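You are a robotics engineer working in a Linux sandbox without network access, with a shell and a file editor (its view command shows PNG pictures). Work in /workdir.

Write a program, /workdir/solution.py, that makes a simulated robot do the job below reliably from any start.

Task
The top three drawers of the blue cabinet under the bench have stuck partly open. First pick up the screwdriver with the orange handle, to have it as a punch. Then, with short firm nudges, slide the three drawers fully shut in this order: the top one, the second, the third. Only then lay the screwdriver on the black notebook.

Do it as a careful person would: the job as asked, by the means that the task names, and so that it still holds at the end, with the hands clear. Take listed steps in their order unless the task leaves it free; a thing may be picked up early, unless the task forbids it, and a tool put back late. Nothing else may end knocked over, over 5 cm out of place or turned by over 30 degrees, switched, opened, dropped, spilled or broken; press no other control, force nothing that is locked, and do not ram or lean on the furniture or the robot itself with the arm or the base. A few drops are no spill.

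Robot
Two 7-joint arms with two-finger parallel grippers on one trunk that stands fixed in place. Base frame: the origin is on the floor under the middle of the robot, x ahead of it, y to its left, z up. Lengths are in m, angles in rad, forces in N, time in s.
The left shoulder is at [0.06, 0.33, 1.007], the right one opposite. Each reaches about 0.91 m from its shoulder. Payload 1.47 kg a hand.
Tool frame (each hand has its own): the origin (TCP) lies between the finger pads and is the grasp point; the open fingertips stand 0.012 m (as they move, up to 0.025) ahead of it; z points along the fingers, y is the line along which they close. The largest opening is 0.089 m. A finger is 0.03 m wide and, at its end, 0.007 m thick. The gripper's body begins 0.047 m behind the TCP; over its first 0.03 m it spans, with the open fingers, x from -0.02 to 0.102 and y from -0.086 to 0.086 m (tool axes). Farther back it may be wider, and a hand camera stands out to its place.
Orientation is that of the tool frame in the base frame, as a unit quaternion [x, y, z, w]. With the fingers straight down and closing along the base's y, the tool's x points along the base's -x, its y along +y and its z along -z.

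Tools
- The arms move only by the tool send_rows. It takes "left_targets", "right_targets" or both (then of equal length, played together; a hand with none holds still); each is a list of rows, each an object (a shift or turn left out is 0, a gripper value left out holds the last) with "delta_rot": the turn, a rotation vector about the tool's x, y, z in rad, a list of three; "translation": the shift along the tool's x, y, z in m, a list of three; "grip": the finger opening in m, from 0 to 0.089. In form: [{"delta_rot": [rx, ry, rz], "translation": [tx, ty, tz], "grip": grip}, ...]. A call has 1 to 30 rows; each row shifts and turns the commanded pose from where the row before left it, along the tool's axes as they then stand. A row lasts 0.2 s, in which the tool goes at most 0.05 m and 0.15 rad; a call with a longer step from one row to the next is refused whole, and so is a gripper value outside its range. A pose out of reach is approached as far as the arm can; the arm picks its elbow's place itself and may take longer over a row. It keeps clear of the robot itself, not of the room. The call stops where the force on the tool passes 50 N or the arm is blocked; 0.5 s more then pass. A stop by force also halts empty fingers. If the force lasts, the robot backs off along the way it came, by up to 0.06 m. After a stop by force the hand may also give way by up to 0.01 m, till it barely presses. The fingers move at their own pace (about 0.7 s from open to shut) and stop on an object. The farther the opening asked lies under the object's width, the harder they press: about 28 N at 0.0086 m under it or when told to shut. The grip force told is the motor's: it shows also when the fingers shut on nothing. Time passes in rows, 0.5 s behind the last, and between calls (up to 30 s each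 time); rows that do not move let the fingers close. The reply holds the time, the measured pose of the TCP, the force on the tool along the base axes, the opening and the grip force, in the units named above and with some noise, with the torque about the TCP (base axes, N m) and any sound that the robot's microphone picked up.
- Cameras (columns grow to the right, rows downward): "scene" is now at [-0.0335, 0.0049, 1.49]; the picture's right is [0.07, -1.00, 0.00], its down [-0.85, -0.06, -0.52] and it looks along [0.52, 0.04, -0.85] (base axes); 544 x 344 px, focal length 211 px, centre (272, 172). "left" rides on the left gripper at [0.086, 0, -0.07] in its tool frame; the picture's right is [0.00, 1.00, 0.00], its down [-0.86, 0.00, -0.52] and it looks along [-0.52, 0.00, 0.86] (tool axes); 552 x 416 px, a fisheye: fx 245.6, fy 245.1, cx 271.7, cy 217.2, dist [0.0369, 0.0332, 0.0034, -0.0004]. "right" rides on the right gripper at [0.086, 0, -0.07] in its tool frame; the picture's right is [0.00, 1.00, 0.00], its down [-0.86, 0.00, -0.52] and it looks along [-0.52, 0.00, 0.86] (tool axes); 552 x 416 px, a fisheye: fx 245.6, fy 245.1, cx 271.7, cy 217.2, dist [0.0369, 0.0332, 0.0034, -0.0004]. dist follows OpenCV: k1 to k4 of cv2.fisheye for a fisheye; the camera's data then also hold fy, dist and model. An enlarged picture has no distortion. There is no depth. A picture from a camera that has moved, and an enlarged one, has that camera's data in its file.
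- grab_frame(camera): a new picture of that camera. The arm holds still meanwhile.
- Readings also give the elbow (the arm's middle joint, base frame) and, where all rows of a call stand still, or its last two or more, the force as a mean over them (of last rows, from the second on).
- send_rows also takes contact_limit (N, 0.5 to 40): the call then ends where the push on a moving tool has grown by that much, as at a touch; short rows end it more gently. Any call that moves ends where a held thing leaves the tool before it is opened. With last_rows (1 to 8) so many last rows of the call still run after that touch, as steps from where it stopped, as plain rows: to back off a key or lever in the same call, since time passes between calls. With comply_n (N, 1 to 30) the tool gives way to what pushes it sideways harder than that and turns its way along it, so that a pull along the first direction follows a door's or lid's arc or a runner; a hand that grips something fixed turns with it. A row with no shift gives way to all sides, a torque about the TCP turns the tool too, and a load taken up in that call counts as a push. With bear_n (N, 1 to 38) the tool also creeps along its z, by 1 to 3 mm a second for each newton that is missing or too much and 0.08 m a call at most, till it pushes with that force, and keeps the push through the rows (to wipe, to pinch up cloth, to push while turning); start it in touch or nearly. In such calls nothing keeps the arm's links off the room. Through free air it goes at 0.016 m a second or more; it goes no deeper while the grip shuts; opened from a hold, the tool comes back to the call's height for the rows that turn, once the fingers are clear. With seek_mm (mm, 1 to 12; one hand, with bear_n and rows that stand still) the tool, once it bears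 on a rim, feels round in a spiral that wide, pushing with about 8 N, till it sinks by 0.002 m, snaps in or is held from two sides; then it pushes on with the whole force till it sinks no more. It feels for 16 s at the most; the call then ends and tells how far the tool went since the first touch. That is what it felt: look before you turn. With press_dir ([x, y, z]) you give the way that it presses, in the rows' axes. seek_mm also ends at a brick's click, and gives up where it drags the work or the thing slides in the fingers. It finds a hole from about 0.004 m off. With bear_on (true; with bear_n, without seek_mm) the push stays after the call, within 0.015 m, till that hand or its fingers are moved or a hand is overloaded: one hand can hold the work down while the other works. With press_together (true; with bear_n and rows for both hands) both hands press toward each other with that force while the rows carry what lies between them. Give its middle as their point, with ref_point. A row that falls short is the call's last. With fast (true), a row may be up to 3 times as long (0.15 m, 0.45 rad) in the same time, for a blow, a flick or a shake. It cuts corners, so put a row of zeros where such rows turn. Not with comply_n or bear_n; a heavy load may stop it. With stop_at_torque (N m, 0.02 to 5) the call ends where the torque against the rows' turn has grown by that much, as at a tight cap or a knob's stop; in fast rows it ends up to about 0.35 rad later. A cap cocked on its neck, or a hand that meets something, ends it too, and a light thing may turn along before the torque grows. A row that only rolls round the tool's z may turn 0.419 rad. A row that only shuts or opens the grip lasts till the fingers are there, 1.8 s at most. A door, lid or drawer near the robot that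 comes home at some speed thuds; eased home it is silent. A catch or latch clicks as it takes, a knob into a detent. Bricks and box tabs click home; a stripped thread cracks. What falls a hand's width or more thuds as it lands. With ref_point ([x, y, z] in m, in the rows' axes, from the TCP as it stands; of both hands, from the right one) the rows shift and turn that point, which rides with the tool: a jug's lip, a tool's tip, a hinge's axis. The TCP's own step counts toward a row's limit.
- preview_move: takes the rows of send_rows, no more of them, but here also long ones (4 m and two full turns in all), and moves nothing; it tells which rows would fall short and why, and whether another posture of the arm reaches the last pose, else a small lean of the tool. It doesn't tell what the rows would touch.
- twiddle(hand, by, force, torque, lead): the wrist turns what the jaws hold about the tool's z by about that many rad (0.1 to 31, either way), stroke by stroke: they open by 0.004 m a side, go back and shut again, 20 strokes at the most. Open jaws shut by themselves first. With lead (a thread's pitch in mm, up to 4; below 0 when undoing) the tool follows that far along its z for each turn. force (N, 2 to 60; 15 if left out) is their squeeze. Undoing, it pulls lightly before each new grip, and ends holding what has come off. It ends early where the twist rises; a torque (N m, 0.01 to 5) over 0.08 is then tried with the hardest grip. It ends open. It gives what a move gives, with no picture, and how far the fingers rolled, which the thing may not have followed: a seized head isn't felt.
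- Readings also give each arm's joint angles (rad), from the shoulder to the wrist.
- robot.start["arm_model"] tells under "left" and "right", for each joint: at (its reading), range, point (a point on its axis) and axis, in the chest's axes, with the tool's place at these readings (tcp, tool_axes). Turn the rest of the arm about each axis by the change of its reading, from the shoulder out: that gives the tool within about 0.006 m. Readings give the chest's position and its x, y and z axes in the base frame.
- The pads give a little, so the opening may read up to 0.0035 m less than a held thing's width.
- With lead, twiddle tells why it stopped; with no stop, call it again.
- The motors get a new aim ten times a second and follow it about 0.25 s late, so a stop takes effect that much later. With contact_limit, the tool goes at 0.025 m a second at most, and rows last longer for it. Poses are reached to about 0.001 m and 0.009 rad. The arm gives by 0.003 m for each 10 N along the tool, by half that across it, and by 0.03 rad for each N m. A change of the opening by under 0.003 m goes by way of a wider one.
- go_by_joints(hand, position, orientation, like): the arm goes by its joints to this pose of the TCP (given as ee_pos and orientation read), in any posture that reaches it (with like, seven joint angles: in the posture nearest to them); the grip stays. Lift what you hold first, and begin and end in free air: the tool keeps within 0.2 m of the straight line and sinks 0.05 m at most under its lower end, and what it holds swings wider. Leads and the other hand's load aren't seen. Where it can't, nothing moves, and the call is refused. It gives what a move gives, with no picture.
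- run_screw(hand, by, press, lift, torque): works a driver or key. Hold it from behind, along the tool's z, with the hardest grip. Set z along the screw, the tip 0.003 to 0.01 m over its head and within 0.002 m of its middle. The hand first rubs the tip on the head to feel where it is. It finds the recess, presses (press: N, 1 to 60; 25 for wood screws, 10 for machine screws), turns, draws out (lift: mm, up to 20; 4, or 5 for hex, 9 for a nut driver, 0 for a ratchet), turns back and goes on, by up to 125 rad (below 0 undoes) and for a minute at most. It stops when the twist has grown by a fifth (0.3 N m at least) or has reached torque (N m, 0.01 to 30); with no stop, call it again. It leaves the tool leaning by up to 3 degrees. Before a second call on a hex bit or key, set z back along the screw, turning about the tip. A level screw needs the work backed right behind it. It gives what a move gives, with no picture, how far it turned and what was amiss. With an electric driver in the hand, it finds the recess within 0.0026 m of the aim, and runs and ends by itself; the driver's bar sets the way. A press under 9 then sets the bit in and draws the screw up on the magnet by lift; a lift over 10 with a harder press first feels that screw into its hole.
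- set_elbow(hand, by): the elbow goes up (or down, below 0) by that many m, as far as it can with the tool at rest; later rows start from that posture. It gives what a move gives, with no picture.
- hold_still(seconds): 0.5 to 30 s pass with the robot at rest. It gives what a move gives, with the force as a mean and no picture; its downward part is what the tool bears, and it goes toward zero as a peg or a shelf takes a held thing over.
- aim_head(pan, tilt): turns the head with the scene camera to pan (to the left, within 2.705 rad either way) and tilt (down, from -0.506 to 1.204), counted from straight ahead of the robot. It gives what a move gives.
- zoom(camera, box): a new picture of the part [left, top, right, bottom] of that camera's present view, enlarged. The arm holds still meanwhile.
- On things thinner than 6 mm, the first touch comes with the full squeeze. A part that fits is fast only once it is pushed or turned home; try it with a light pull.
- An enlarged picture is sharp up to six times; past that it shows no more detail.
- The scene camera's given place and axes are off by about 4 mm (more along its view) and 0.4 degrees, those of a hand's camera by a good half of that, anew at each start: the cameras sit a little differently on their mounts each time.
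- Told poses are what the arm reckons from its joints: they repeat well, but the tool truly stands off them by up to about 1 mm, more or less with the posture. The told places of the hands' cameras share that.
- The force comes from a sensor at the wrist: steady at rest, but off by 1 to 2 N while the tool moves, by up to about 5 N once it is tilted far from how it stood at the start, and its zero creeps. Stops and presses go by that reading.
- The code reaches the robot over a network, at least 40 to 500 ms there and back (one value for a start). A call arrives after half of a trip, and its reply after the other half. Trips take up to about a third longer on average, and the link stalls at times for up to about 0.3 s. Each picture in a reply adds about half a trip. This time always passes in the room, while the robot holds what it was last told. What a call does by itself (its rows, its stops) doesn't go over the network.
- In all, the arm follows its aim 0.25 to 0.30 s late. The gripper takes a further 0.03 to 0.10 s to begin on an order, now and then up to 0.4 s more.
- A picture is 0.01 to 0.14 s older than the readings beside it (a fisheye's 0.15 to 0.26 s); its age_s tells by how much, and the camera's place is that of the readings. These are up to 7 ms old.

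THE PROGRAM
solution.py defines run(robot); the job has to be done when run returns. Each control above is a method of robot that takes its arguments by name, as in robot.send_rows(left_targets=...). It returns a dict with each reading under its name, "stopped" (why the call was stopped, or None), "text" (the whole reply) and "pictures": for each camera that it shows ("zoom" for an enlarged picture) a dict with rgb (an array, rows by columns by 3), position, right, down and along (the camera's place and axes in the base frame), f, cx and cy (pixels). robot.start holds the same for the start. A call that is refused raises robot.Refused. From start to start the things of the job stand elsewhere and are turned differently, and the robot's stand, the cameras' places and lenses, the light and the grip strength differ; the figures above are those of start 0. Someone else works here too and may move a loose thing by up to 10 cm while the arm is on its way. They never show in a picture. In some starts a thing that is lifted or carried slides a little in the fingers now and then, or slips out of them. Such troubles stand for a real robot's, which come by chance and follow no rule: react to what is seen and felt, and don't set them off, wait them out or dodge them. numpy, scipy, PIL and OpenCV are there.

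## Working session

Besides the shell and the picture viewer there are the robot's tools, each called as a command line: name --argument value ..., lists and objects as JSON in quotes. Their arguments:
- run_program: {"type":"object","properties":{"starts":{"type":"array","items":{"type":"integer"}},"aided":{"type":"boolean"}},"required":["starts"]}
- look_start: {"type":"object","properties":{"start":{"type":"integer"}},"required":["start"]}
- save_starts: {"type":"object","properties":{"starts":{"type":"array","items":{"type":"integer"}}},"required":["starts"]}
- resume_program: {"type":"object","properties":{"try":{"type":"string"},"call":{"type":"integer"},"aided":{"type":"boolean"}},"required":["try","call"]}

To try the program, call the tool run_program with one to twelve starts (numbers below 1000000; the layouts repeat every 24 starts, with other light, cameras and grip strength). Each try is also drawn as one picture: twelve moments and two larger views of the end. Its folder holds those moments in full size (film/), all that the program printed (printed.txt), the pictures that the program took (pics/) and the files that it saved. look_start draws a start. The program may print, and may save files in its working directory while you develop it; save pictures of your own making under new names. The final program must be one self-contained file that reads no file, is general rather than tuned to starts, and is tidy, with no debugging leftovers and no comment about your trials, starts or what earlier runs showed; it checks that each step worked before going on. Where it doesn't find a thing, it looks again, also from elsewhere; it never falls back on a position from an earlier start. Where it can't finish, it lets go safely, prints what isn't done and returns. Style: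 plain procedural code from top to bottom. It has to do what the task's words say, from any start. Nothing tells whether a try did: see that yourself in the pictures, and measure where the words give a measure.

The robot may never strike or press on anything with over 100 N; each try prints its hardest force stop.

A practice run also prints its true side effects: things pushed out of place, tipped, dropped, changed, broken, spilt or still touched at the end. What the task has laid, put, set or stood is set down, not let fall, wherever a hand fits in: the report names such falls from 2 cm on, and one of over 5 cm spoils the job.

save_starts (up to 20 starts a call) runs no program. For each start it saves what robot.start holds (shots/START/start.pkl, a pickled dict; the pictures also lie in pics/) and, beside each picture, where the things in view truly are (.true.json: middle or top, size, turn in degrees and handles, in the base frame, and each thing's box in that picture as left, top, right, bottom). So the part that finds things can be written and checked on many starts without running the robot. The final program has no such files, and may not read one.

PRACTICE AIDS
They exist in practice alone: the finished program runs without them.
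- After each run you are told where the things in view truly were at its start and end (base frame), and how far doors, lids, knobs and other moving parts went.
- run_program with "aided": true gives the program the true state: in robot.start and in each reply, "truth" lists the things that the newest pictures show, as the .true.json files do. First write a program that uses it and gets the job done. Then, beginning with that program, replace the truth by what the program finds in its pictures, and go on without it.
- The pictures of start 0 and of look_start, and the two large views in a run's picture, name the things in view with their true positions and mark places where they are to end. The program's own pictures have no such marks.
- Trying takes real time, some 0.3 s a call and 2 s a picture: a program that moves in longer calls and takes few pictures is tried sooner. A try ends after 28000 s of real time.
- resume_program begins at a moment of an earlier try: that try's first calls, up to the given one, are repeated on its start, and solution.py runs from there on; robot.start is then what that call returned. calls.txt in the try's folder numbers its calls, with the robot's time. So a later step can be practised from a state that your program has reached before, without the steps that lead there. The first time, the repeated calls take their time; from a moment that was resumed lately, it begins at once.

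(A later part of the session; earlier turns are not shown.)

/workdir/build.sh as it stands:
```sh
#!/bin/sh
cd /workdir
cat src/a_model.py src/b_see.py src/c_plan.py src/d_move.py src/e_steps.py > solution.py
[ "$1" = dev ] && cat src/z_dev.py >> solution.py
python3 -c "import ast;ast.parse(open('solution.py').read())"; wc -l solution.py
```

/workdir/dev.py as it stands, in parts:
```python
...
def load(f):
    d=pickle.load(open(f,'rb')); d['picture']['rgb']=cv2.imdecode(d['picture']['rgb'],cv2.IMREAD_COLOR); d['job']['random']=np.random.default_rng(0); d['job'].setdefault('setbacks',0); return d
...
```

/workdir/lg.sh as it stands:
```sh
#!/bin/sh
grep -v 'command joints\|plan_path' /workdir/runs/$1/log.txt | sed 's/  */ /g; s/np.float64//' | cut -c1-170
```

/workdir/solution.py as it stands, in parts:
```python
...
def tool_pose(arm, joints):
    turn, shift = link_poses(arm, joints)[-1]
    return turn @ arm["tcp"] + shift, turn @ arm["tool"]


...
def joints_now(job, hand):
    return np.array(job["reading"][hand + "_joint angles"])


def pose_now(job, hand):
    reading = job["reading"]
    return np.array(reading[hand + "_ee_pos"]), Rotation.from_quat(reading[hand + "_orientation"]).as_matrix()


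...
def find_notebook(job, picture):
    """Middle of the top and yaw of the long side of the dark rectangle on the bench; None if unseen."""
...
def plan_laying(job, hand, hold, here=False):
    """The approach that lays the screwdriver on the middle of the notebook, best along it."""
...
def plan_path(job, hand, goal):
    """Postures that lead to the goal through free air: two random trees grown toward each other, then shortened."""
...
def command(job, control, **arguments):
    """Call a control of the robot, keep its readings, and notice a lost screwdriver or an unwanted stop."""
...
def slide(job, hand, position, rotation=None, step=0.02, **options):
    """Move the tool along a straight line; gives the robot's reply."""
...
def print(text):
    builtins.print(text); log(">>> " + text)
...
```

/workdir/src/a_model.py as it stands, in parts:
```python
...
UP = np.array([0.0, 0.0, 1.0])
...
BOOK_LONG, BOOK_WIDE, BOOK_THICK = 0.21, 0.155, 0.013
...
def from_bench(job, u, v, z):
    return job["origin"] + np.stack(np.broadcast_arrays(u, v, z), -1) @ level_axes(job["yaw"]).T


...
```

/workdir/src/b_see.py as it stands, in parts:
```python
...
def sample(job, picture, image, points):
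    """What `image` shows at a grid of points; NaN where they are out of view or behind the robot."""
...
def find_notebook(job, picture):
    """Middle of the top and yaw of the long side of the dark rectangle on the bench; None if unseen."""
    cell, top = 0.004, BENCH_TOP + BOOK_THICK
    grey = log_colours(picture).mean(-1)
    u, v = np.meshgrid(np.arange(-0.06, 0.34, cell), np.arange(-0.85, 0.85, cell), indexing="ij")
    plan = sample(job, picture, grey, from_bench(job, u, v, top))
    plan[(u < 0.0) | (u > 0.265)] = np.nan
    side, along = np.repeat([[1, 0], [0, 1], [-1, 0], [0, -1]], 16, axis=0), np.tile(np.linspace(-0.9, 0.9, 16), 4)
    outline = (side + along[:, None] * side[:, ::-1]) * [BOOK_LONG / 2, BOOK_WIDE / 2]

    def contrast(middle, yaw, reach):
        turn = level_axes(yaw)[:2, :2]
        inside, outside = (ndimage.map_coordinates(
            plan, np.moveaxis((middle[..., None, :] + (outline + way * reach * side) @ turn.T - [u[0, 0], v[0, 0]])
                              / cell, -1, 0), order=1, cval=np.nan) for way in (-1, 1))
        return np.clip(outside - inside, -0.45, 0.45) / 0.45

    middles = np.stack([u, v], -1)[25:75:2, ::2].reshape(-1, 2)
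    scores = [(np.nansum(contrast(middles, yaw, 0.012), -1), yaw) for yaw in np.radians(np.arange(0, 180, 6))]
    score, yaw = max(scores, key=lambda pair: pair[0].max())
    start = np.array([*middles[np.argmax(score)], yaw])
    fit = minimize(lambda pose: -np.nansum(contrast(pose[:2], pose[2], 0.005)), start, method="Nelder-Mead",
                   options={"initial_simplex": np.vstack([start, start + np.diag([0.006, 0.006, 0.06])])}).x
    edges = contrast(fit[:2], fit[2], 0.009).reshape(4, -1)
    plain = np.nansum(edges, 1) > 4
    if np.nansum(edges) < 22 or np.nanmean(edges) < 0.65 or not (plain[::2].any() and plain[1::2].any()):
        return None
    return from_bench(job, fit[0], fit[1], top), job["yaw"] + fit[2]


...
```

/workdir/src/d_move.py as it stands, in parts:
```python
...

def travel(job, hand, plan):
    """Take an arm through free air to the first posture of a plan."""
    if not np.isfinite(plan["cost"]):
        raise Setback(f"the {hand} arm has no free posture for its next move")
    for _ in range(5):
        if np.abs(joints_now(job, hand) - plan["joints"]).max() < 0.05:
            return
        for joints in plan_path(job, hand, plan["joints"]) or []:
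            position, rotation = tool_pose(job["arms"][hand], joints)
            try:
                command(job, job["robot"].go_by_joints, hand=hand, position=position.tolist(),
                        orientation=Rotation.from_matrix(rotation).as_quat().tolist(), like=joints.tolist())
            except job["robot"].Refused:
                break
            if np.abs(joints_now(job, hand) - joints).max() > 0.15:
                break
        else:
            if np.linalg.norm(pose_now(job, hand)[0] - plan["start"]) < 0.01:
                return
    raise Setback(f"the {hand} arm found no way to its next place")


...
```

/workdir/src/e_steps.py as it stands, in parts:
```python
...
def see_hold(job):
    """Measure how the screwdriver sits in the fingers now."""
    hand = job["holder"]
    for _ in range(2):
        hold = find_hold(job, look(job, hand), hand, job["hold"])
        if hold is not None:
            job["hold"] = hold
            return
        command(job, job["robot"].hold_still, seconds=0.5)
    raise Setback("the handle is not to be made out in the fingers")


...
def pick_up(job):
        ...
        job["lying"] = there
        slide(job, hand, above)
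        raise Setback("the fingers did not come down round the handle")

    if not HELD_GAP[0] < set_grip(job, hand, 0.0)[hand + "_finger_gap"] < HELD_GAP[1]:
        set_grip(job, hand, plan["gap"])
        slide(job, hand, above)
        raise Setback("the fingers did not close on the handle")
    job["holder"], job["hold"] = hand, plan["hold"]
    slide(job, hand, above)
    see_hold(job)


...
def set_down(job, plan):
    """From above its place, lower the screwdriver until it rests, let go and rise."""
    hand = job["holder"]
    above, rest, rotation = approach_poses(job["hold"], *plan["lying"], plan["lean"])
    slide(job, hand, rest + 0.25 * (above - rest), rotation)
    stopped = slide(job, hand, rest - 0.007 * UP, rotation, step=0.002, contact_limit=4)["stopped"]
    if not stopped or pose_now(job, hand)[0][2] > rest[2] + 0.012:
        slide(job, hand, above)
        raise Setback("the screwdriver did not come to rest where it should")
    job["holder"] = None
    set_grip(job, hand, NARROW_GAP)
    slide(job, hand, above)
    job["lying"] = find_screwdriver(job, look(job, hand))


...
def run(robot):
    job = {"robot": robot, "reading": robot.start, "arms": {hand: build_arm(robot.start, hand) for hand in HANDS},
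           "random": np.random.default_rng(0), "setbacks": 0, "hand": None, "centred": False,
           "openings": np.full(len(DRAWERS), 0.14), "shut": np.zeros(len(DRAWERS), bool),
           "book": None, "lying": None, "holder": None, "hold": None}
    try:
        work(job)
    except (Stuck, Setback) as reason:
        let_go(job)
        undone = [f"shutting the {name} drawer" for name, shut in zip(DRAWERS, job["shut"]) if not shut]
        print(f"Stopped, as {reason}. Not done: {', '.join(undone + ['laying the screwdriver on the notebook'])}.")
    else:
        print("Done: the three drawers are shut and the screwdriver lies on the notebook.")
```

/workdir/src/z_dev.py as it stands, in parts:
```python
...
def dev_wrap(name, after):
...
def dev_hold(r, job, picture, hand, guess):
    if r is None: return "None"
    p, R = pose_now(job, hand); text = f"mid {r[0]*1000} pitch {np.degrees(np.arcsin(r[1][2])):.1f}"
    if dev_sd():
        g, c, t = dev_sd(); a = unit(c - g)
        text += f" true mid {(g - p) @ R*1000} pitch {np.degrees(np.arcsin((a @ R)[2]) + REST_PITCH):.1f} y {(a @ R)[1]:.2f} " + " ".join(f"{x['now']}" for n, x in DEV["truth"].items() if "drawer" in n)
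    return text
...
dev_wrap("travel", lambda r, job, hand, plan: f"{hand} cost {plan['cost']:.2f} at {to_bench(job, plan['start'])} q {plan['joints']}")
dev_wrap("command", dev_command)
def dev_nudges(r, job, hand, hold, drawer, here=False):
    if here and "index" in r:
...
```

```bash
cd /workdir && ./lg.sh 014_start3 | grep "find_hold" | cut -c1-140; ./lg.sh 014_start7 | grep "find_hold\|plan_nudges" | cut -c1-140; ./lg.sh 014_start19 | grep "find_hold\|plan_nudges" | cut -c1-140; grep -n "161.7\|161.8" runs/014_start3/calls.txt | head -5; grep -A2 -B2 "16[12]\.[0-9] s" runs/014_start3/calls.txt | head
```

```text
[ 25.3 #4] find_hold mid [-2.209 -0. 21.513] pitch -26.0 true mid [-1.718 -0.232 16.102] pitch -24.5 y 0.02 0.08 0.1 0.12 (0.2s)
[ 32.6 #5] find_hold mid [-0.959 0. 21.922] pitch -27.3 true mid [-1.725 -0.071 16.287] pitch -25.2 y 0.03 0.08 0.1 0.12 (0.2s)
[ 35.7 #6] find_hold mid [-0.94 0. 21.88] pitch -27.4 true mid [-1.86 0.59 15.314] pitch -25.3 y 0.01 0.0528 0.1 0.12 (0.2s)
[ 38.6 #7] find_hold mid [-1.139 0. 22.783] pitch -29.2 true mid [-1.121 0.452 15.947] pitch -26.0 y -0.00 0.0295 0.1 0.12 (0.2s)
[ 53.2 #8] find_hold mid [-0.445 -0. 22.173] pitch -29.5 true mid [-1.825 0.122 15.471] pitch -27.4 y -0.01 -0.0 0.1 0.12 (0.2s)
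[ 56.1 #9] find_hold mid [-0.086 -0. 21.78 ] pitch -29.9 true mid [-1.301 0.129 15.556] pitch -28.3 y 0.00 -0.0 0.0737 0.12 (0.2s)
[ 59.0 #10] find_hold mid [ 0.452 0. 22.029] pitch -29.6 true mid [-1.064 0.309 15.992] pitch -30.2 y -0.00 0.0 0.0515 0.12 (0.2s)
[ 62.0 #11] find_hold mid [ 0.353 0. 22.371] pitch -29.9 true mid [-0.688 0.26 16.37 ] pitch -31.2 y 0.00 0.0 0.0296 0.12 (0.2s)
[ 79.7 #12] find_hold mid [ 0.319 -0. 22.323] pitch -35.1 true mid [-1.181 -0. 15.885] pitch -33.6 y -0.01 0.0 -0.0 0.12 (0.2s)
[ 82.6 #13] find_hold mid [ 0.024 -0. 22.128] pitch -35.4 true mid [-0.889 0.048 16.145] pitch -34.1 y -0.02 0.0 -0.0 0.0915 (0.2s)
[ 97.7 #14] find_hold mid [ 0.033 0. 21.717] pitch -34.9 true mid [-1.029 -0.154 15.673] pitch -33.4 y 0.00 0.0 -0.0 0.0915 (0.2s)
[ 126.8 #18] find_hold mid [-1.865 -0. 20.356] pitch 19.3 true mid [-1.577 0.122 16.928] pitch 19.0 y 0.03 0.0 -0.0 0.0915 (0.2s)
[ 137.0 #19] find_hold mid [-3.253 -0. 21.159] pitch 20.6 true mid [-1.934 0.043 17.628] pitch 19.6 y 0.02 0.0 -0.0 0.0915 (0.2s)
[ 140.7 #20] find_hold mid [-3.187 -0. 20.526] pitch 19.9 true mid [-2.301 -0.14 17.619] pitch 17.7 y 0.03 0.0 -0.0 0.0757 (0.1s)
[ 143.7 #21] find_hold mid [-3.241 -0. 20.339] pitch 19.5 true mid [-2.194 -0.098 16.706] pitch 17.8 y 0.02 0.0 -0.0 0.053 0.0 (0.2s)
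[ 146.6 #22] find_hold mid [-4.253 -0. 20.592] pitch 18.9 true mid [-3.15 0.29 16.689] pitch 16.8 y 0.02 0.0 -0.0 0.0316 0.0 (0.1s)
[ 169.9 #25] find_hold mid [-2.864 -0. 20.551] pitch 16.4 true mid [-2.799 -0.394 17.684] pitch 15.8 y 0.02 0.0 -0.0 -0.0 (0.2s)
[ 35.7 #4] find_hold mid [-0.308 0. 15.34 ] pitch 18.7 true mid [ 1.335 -0.564 15.158] pitch 18.7 y -0.02 0.08 0.1 0.12 (0.2s)
[ 35.7 #4] plan_nudges 0 cost 1.22 axis [ 0.866 0. -0.5 ] fingers [ 0.275 0.947 -0.165] hinge load -0.00 (0.2s)
[ 42.2 #5] find_hold mid [ 0.676 0. 16.337] pitch 18.6 true mid [ 0.97 0.28 15.315] pitch 18.3 y -0.03 0.08 0.1 0.12 (0.2s)
[ 45.0 #6] find_hold mid [ 0.305 0. 15.975] pitch 18.4 true mid [ 0.538 0.278 14.306] pitch 18.1 y -0.02 0.054 0.1 0.12 (0.2s)
[ 47.8 #7] find_hold mid [ 0.038 0. 16.186] pitch 17.5 true mid [ 1.175 -0.206 14.856] pitch 17.2 y 0.01 0.0316 0.1 0.12 (0.2s)
[ 55.2 #7] plan_nudges 1 cost 2.12 axis [0.966 0. 0.259] fingers [0.29 0.954 0.083] hinge load -0.00 (0.2s)
[ 61.0 #8] find_hold mid [-0.639 0. 15.479] pitch 16.3 true mid [ 0.274 -0.081 14.989] pitch 15.3 y 0.03 -0.0 0.1 0.12 (0.2s)
[ 63.8 #9] find_hold mid [-0.347 0. 16.019] pitch 15.9 true mid [ 0.821 0.317 14.855] pitch 15.3 y 0.00 -0.0 0.0722 0.12 (0.2s)
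[ 66.7 #10] find_hold mid [-1. 0. 15.694] pitch 16.1 true mid [ 0.409 0.034 14.599] pitch 15.1 y 0.01 -0.0 0.0526 0.12 (0.2s)
[ 69.5 #11] find_hold mid [-0.981 0. 15.554] pitch 15.4 true mid [ 0.511 -0.313 14.56 ] pitch 14.5 y 0.02 -0.0 0.0293 0.12 (0.2s)
[ 76.5 #11] plan_nudges 2 cost 0.26 axis [ 1. -0. -0.] fingers [0.265 0.964 0.002] hinge load 0.00 (0.2s)
[ 80.7 #12] find_hold mid [-1.131 0. 15.757] pitch 14.4 true mid [ 0.244 0.462 15.188] pitch 13.7 y -0.01 0.0 -0.0 0.12 (0.2s)
[ 83.5 #13] find_hold mid [-1.25 0. 15.635] pitch 14.8 true mid [-0.196 -0.406 14.988] pitch 14.1 y 0.01 0.0 -0.0 0.093 (0.2s)
[ 86.3 #14] find_hold mid [-1.646 0. 15.784] pitch 14.4 true mid [-0.373 -0.261 13.917] pitch 14.3 y -0.01 0.0 -0.0 0.0711 (0.2s)
[ 89.2 #15] find_hold mid [-1.925 0. 16.067] pitch 14.1 true mid [-0.514 -0.094 14.181] pitch 13.1 y 0.00 0.0 -0.0 0.0495 (0.2s)
[ 92.0 #16] find_hold mid [-2.093 0. 15.922] pitch 14.3 true mid [-0.443 -0.21 14.303] pitch 13.1 y 0.01 0.0 -0.0 0.0286 (0.2s)
[ 114.1 #19] find_hold mid [-1.192 0. 14.754] pitch 12.8 true mid [-1.455 -0.377 14.482] pitch 12.4 y -0.01 0.0 -0.0 -0.0 (0.2s)
[ 48.5 #4] find_hold mid [-2.827 0. 17.915] pitch 19.1 true mid [-2.478 1.447 13.834] pitch 17.7 y -0.04 0.08 0.1 0.12 (0.2s)
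[ 48.5 #4] plan_nudges 0 cost 0.69 axis [ 1. -0. 0.] fingers [ 0.328 -0.891 -0.314] hinge load -0.00 (0.2s)
[ 59.2 #5] find_hold mid [-2.955 0. 16.611] pitch 18.3 true mid [-4.312 -0.192 14.032] pitch 18.6 y -0.04 0.08 0.1 0.12 (0.2s)
[ 62.5 #6] find_hold mid [-3.395 0. 16.444] pitch 18.0 true mid [-3.937 0.082 13.485] pitch 18.8 y -0.03 0.0573 0.1 0.12 (0.2s)
[ 65.8 #7] find_hold mid [-3.827 0. 16.323] pitch 17.4 true mid [-4.542 0.177 14.123] pitch 17.2 y -0.03 0.0333 0.1 0.12 (0.2s)
[ 74.0 #7] plan_nudges 1 cost 0.64 axis [1. 0. 0.] fingers [ 0.3 -0.898 -0.321] hinge load 0.00 (0.2s)
[ 77.9 #8] find_hold mid [-4.026 0. 16.387] pitch 17.8 true mid [-5.594 -0.293 14.148] pitch 17.0 y -0.01 -0.0 0.1 0.12 (0.2s)
[ 81.1 #9] find_hold mid [-4.134 0. 16.245] pitch 17.7 true mid [-4.88 -0.052 13.32 ] pitch 17.6 y -0.00 -0.0 0.0789 0.12 (0.2s)
[ 84.2 #10] find_hold mid [-4.466 0. 15.874] pitch 17.7 true mid [-5.214 -0.269 13.568] pitch 16.6 y 0.01 0.0 0.056 0.12 (0.2s)
[ 87.3 #11] find_hold mid [-5.494 0. 16.219] pitch 17.3 true mid [-5.69 0.382 13.128] pitch 16.5 y -0.01 0.0 0.0331 0.12 (0.2s)
[ 95.4 #11] plan_nudges 2 cost 0.58 axis [ 0.966 0.089 -0.243] fingers [ 0.288 -0.872 -0.396] hinge load 0.00 (0.2s)
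[ 99.4 #12] find_hold mid [-4.608 0. 15.963] pitch 16.7 true mid [-5.623 -0.305 13.444] pitch 15.7 y 0.01 0.0 -0.0 0.12 (0.2s)
[ 102.5 #13] find_hold mid [-5.277 0. 16.078] pitch 16.4 true mid [-5.529 -0.125 13.356] pitch 15.5 y -0.01 0.0 -0.0 0.0983 (0.2s)
[ 105.6 #14] find_hold mid [-5.427 0. 16.453] pitch 16.2 true mid [-5.525 -0.844 12.942] pitch 15.1 y 0.01 0.0 -0.0 0.0733 (0.2s)
[ 108.7 #15] find_hold mid [-5.911 0. 16.582] pitch 16.1 true mid [-6.137 -0.604 13.237] pitch 14.4 y 0.02 0.0 -0.0 0.0545 (0.2s)
[ 111.9 #16] find_hold mid [-5.1 0. 16.49] pitch 16.0 true mid [-5.319 -0.219 12.897] pitch 14.2 y -0.01 0.0 -0.0 0.0316 0.0 (0.2s)
[ 129.1 #19] find_hold mid [-5.281 0. 18.05 ] pitch 20.5 true mid [-5.406 -0.516 13.86 ] pitch 21.3 y -0.00 0.0 -0.0 -0.0 (0.2s)
118:118 161.7 s go_by_joints
119:119 161.8 s grab_frame
116 158.6 s go_by_joints
117 158.7 s grab_frame
118 161.7 s go_by_joints
119 161.8 s grab_frame
120 169.9 s go_by_joints
121 170.0 s grab_frame
```

View /workdir/runs/014_start7/film.png

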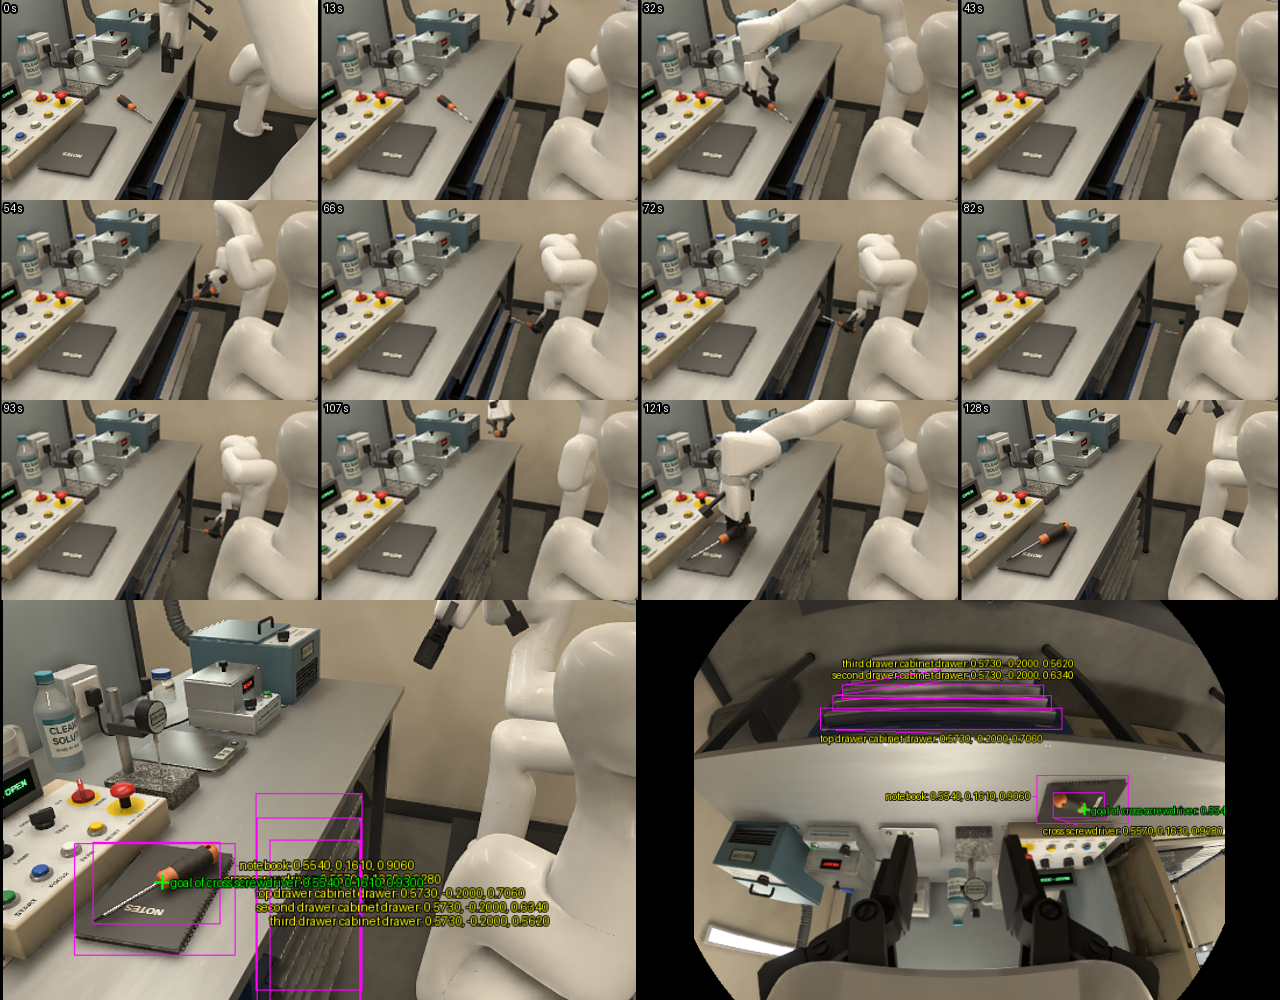

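```bash
cd /workdir && cat > resume_tail.py <<'E'


def run(robot):
    d = pickle.load(open("/workdir/runs/014_start3/look_024_overview.pkl", "rb"))
    job = d["job"]; job.update(robot=robot, random=np.random.default_rng(0))
    pic = d["picture"]; pic["rgb"] = cv2.imdecode(pic["rgb"], cv2.IMREAD_COLOR)
    job["book"] = find_notebook(job, pic)
    plan = plan_laying(job, "right", job["hold"], here=True)
    print(str(plan)); print(str(joints_now(job, "right")))
    for q in plan_path(job, "right", plan["joints"]):
        for k in (1.0, 0.9, 0.75, 0.5):
            qq = joints_now(job, "right") * (1 - k) + k * q
            position, rotation = tool_pose(job["arms"]["right"], qq)
            try:
                r = command(job, robot.go_by_joints, hand="right", position=position.tolist(), orientation=Rotation.from_matrix(rotation).as_quat().tolist(), like=qq.tolist())
                print(f"{k} ok {qq} {joints_now(job, 'right')}"); break
            except robot.Refused as e:
                print(f"{k} {qq} {e}")
    print(slide(job, "right", plan["start"], plan["rotation"])["text"])
    print(f"{pose_now(job, 'right')[0] - plan['start']}")
E
./build.sh dev; cat resume_tail.py >> solution.py
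```

```text
1203 solution.py
```

resume_program --try "014_start3" --call 119 --aided true

```text
start 3: the program ran to its end; ended at 167 s after 4 calls; force stops 0; side effects: screwdriver is still touched; picture: runs/015_start3/film.png
truly, at the start (base frame, m): cross screwdriver middle [0.771, -0.066, 0.915], turned -124.0 degrees; top drawer cabinet drawer middle [0.743, -0.05, 0.706], slid to 0.08 (shut 0.0, open 0.375); second drawer cabinet drawer middle [0.723, -0.05, 0.634], slid to 0.1 (shut 0.0, open 0.375); third drawer cabinet drawer middle [0.703, -0.05, 0.562], slid to 0.12 (shut 0.0, open 0.375); notebook middle [0.74, 0.175, 0.906], turned 169.0 degrees
truly, at the end (base frame, m): cross screwdriver middle [0.682, 0.176, 1.024], turned 68.0 degrees; top drawer cabinet drawer middle [0.823, -0.05, 0.706], slid to 0.0 (shut 0.0, open 0.375); second drawer cabinet drawer middle [0.823, -0.05, 0.634], slid to -0.0 (shut 0.0, open 0.375); third drawer cabinet drawer middle [0.823, -0.05, 0.562], slid to -0.0 (shut 0.0, open 0.375); notebook middle [0.74, 0.175, 0.906], turned 169.0 degrees; emergency stop middle [0.95, 0.184, 0.984], slid to 0.0 (shut 0.0, open 0.008); gauge plunger middle [0.971, 0.045, 1.088], slid to -0.0 (shut 0.0, open 0.025); reset button middle [0.945, 0.264, 0.962], slid to -0.0 (shut 0.0, open 0.004); park button middle [0.945, 0.322, 0.962], slid to -0.0 (shut 0.0, open 0.004); digital gauge middle [0.995, 0.045, 1.005], turned -90.0 degrees; main switch middle [1.037, 0.184, 0.966], turned to 90.0 degrees (shut 0.0, open 90.0); focus button middle [0.945, 0.38, 0.962], slid to -0.0 (shut 0.0, open 0.004); text dial middle [1.037, 0.275, 0.967], turned to 0.0 degrees (shut 0.0, open 120.0); parts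 scale tare button middle [0.929, -0.19, 0.919], slid to -0.0 (shut 0.0, open 0.002)
truly, parts that move: top drawer cabinet drawer slides from 0 (shut) to 375 (open) mm: 80 at the start, 0 to 80 on the way, 0 at the end; second drawer cabinet drawer slides from 0 (shut) to 375 (open) mm: 100 at the start, -0 to 100 on the way, -0 at the end; third drawer cabinet drawer slides from 0 (shut) to 375 (open) mm: 120 at the start, 0 to 120 on the way, -0 at the end; gauge plunger slides from 0 (shut) to 25 (open) mm: -0 at the start, -0 to -0 on the way, -0 at the end; emergency stop slides from 0 (shut) to 8 (open) mm: 0 at the start, 0 to 0 on the way, 0 at the end; bath timer dial turns from 0 (shut) to 90 (open) degrees: 0 at the start, 0 to 0 on the way, 0 at the end; main switch turns from 0 (shut) to 90 (open) degrees: 90 at the start, 90 to 90 on the way, 90 at the end; reset button slides from 0 (shut) to 4 (open) mm: -0 at the start, -0 to -0 on the way, -0 at the end
{'cost': np.float64(3.659078686942453), 'joints': array([ 0.7  ,  0.775, -0.033,  0.853, -0.107,  1.144, -0.534]), 'index': np.int64(358), 'start': array([0.657, 0.123, 1.036]), 'end': array([0.673, 0.129, 0.948]), 'rotation': array([[ 0.28 ,  0.892,  0.356],
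       [ 0.929, -0.345,  0.134],
       [ 0.242,  0.294, -0.925]]), 'lying': (array([0.679, 0.128, 0.928]), array([ 0.394,  0.917, -0.065])), 'lean': np.float64(-0.3)}
[ 0.993  0.457 -0.033  1.04  -0.3    1.422 -2.168]
1.0 [ 0.7    0.775 -0.033  0.853 -0.107  1.144 -0.534] it found no way there; nothing moved
0.9 [ 0.729  0.743 -0.033  0.872 -0.126  1.172 -0.697] it found no way there; nothing moved
0.75 ok [ 0.773  0.696 -0.033  0.9   -0.155  1.213 -0.942] [ 0.778  0.695 -0.045  0.902 -0.145  1.211 -0.946]
clock: 167.3
left_ee_pos: [0.2502, 0.6601, 1.2204]
left_orientation: [0.39, 0.921, -0.001, 0.001]
left_contact_force: [-0.1, 0.1, 0.6]
left_torque: [0.01, -0.04, 0.0]
left_finger_gap: 0.0889
left_grasp_force: 0.1
left_joint angles: [-0.162, -0.276, -0.684, 1.506, -0.178, 1.848, 1.464]
left_elbow: [0.0141, 0.356, 1.3001]
right_ee_pos: [0.6563, 0.1229, 1.0378]
right_orientation: [0.797, 0.57, 0.192, 0.05]
right_contact_force: [-0.7, 0.3, -0.4]
right_torque: [-0.07, -0.06, -0.04]
right_finger_gap: 0.0319
right_grasp_force: 27.6
right_joint angles: [0.731, 0.761, -0.098, 0.88, -0.056, 1.124, -0.553]
right_elbow: [0.2421, -0.1731, 1.183]
right joints allow a turn about the tool's z of: [3.84, -2.618]
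chest position: [-0.0, 0.0001, 1.007]
chest axes: [[1.0, 0.0, 0.0], [0.0, 1.0, 0.0], [0.0, 0.0, 1.0]]
[-0.    -0.     0.001]
```

```bash
cd /workdir && python3 - <<'E'
def edit(f,*pairs):
    s=open(f).read()
    for a,b in pairs:
        assert s.count(a)==1,(s.count(a),a)
        s=s.replace(a,b)
    open(f,'w').write(s)
edit('src/d_move.py',('''            position, rotation = tool_pose(job["arms"][hand], joints)
            try:
                command(job, job["robot"].go_by_joints, hand=hand, position=position.tolist(),
                        orientation=Rotation.from_matrix(rotation).as_quat().tolist(), like=joints.tolist())
            except job["robot"].Refused:
                break
''','''            go_to(job, hand, joints)
'''),('''def travel(job''','''def go_to(job, hand, joints, halvings=3):
    """Go to a posture by the joints. Where the robot refuses, go by halves, and slide the tool over a short piece."""
    position, rotation = tool_pose(job["arms"][hand], joints)
    try:
        command(job, job["robot"].go_by_joints, hand=hand, position=position.tolist(),
                orientation=Rotation.from_matrix(rotation).as_quat().tolist(), like=joints.tolist())
    except job["robot"].Refused:
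        now = joints_now(job, hand)
        if np.abs(joints - now).max() < 0.45:
            slide(job, hand, position, rotation)
        elif halvings:
            go_to(job, hand, (now + joints) / 2, halvings - 1)
            go_to(job, hand, joints, halvings - 1)


def travel(job'''))
edit('src/e_steps.py',('''            job["hold"] = hold
''','''            job["hold"] = (hold[0] + job["bias"], hold[1])
'''),('''    job["holder"], job["hold"] = hand, plan["hold"]
''','''    job["holder"], job["hold"], job["bias"] = hand, plan["hold"], np.zeros(3)
    see_hold(job)
    position, rotation = pose_now(job, hand)
    # The handle still lies on the bench, so an error in its height is the camera's and is taken out from now on.
    job["bias"] = np.clip(seen[0] - position - rotation @ job["hold"][0], -0.007, 0.007)[2] * rotation[2] * [1, 0, 1]
'''),('rest - 0.007 * UP','rest - 0.011 * UP'),('rest[2] + 0.012','rest[2] + 0.015'),('"holder": None, "hold": None}','"holder": None, "hold": None, "bias": None}'))
edit('src/b_see.py',('plan = sample(job, picture, grey, from_bench(job, u, v, top))','plan = sample(job, picture, grey, from_bench(job, u, v, top - BOOK_THICK / 2))'))
edit('src/z_dev.py',('text = f"mid {r[0]*1000}','text = f"mid {(r[0]+job["bias"])*1000}'),('''dev_wrap("command", dev_command)''','''dev_wrap("command", dev_command)
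dev_wrap("go_to", lambda r, job, hand, joints, halvings=3: f"halved {halvings}" if halvings < 3 else None)'''))
E
python3 t_data.py '014*,012_start[027]' book all; ./build.sh dev
```

```text
012/0/001_overview [-1.245 -2.742] -0.3
012/0/018_overview [-0.871 -2.515] -0.3
012/0/019_lay_on_notebook [1.808 3.253] -0.2
012/0/022_overview [-1.849 -2.913] -0.8
012/2/001_overview [-7.581  2.582] 0.0
012/2/004_overview [ 2.669 13.419] -0.3
012/2/005_overview [-0.093  1.256] -0.7
012/2/023_overview [-9.583  0.382] -0.6
012/2/024_lay_on_notebook [-0.898 -0.249] -1.2
012/2/027_overview [-8.816  2.995] -0.8
012/2/028_overview [-8.976  3.149] 0.4
012/7/001_overview [1.081 5.67 ] 0.7
012/7/004_overview [2.624 4.088] 0.3
012/7/013_overview [1.403 1.809] -0.1
012/7/017_overview [1.373 0.76 ] 0.2
012/7/024_overview [0.666 2.273] -0.3
012/7/028_overview [1.425 3.168] 0.1
012/7/031_overview [-0.821  0.379] -0.4
012/7/035_overview [-0.013 -0.238] 0.5
012/7/038_overview [-2.571  1.053] -0.5
012/7/041_overview [-0.501  3.101] 0.1
014/14/001_overview [-8.236  1.227] -0.7
014/14/018_overview [-7.15  -1.809] -0.2
014/14/024_lay_on_notebook [-3.057 -0.64 ] -0.3
014/14/026_lay_on_notebook [-2.855 -1.037] -0.1
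014/14/028_lay_on_notebook [-2.828 -1.256] -0.1
014/14/030_lay_on_notebook [0.305 1.277] -0.4
014/14/033_overview [ 1.723 -3.105] 0.5
014/19/001_overview [-2.73   1.478] -0.2
014/19/017_overview [-8.165  2.208] -0.2
014/19/018_lay_on_notebook [2.642 4.542] -1.8
014/19/021_overview [-9.839  3.671] 0.1
014/3/001_overview [-10.284  -4.023] -0.9
014/3/023_overview [-7.95  -2.309] 0.2
014/3/024_overview [-5.885  0.493] 4.5
014/7/001_overview [-1.29   1.273] 0.1
014/7/017_overview [0.318 2.002] -0.2
014/7/018_lay_on_notebook [1.474 0.611] -0.9
014/7/021_overview [-1.304 -0.482] -0.2
1218 solution.py
```

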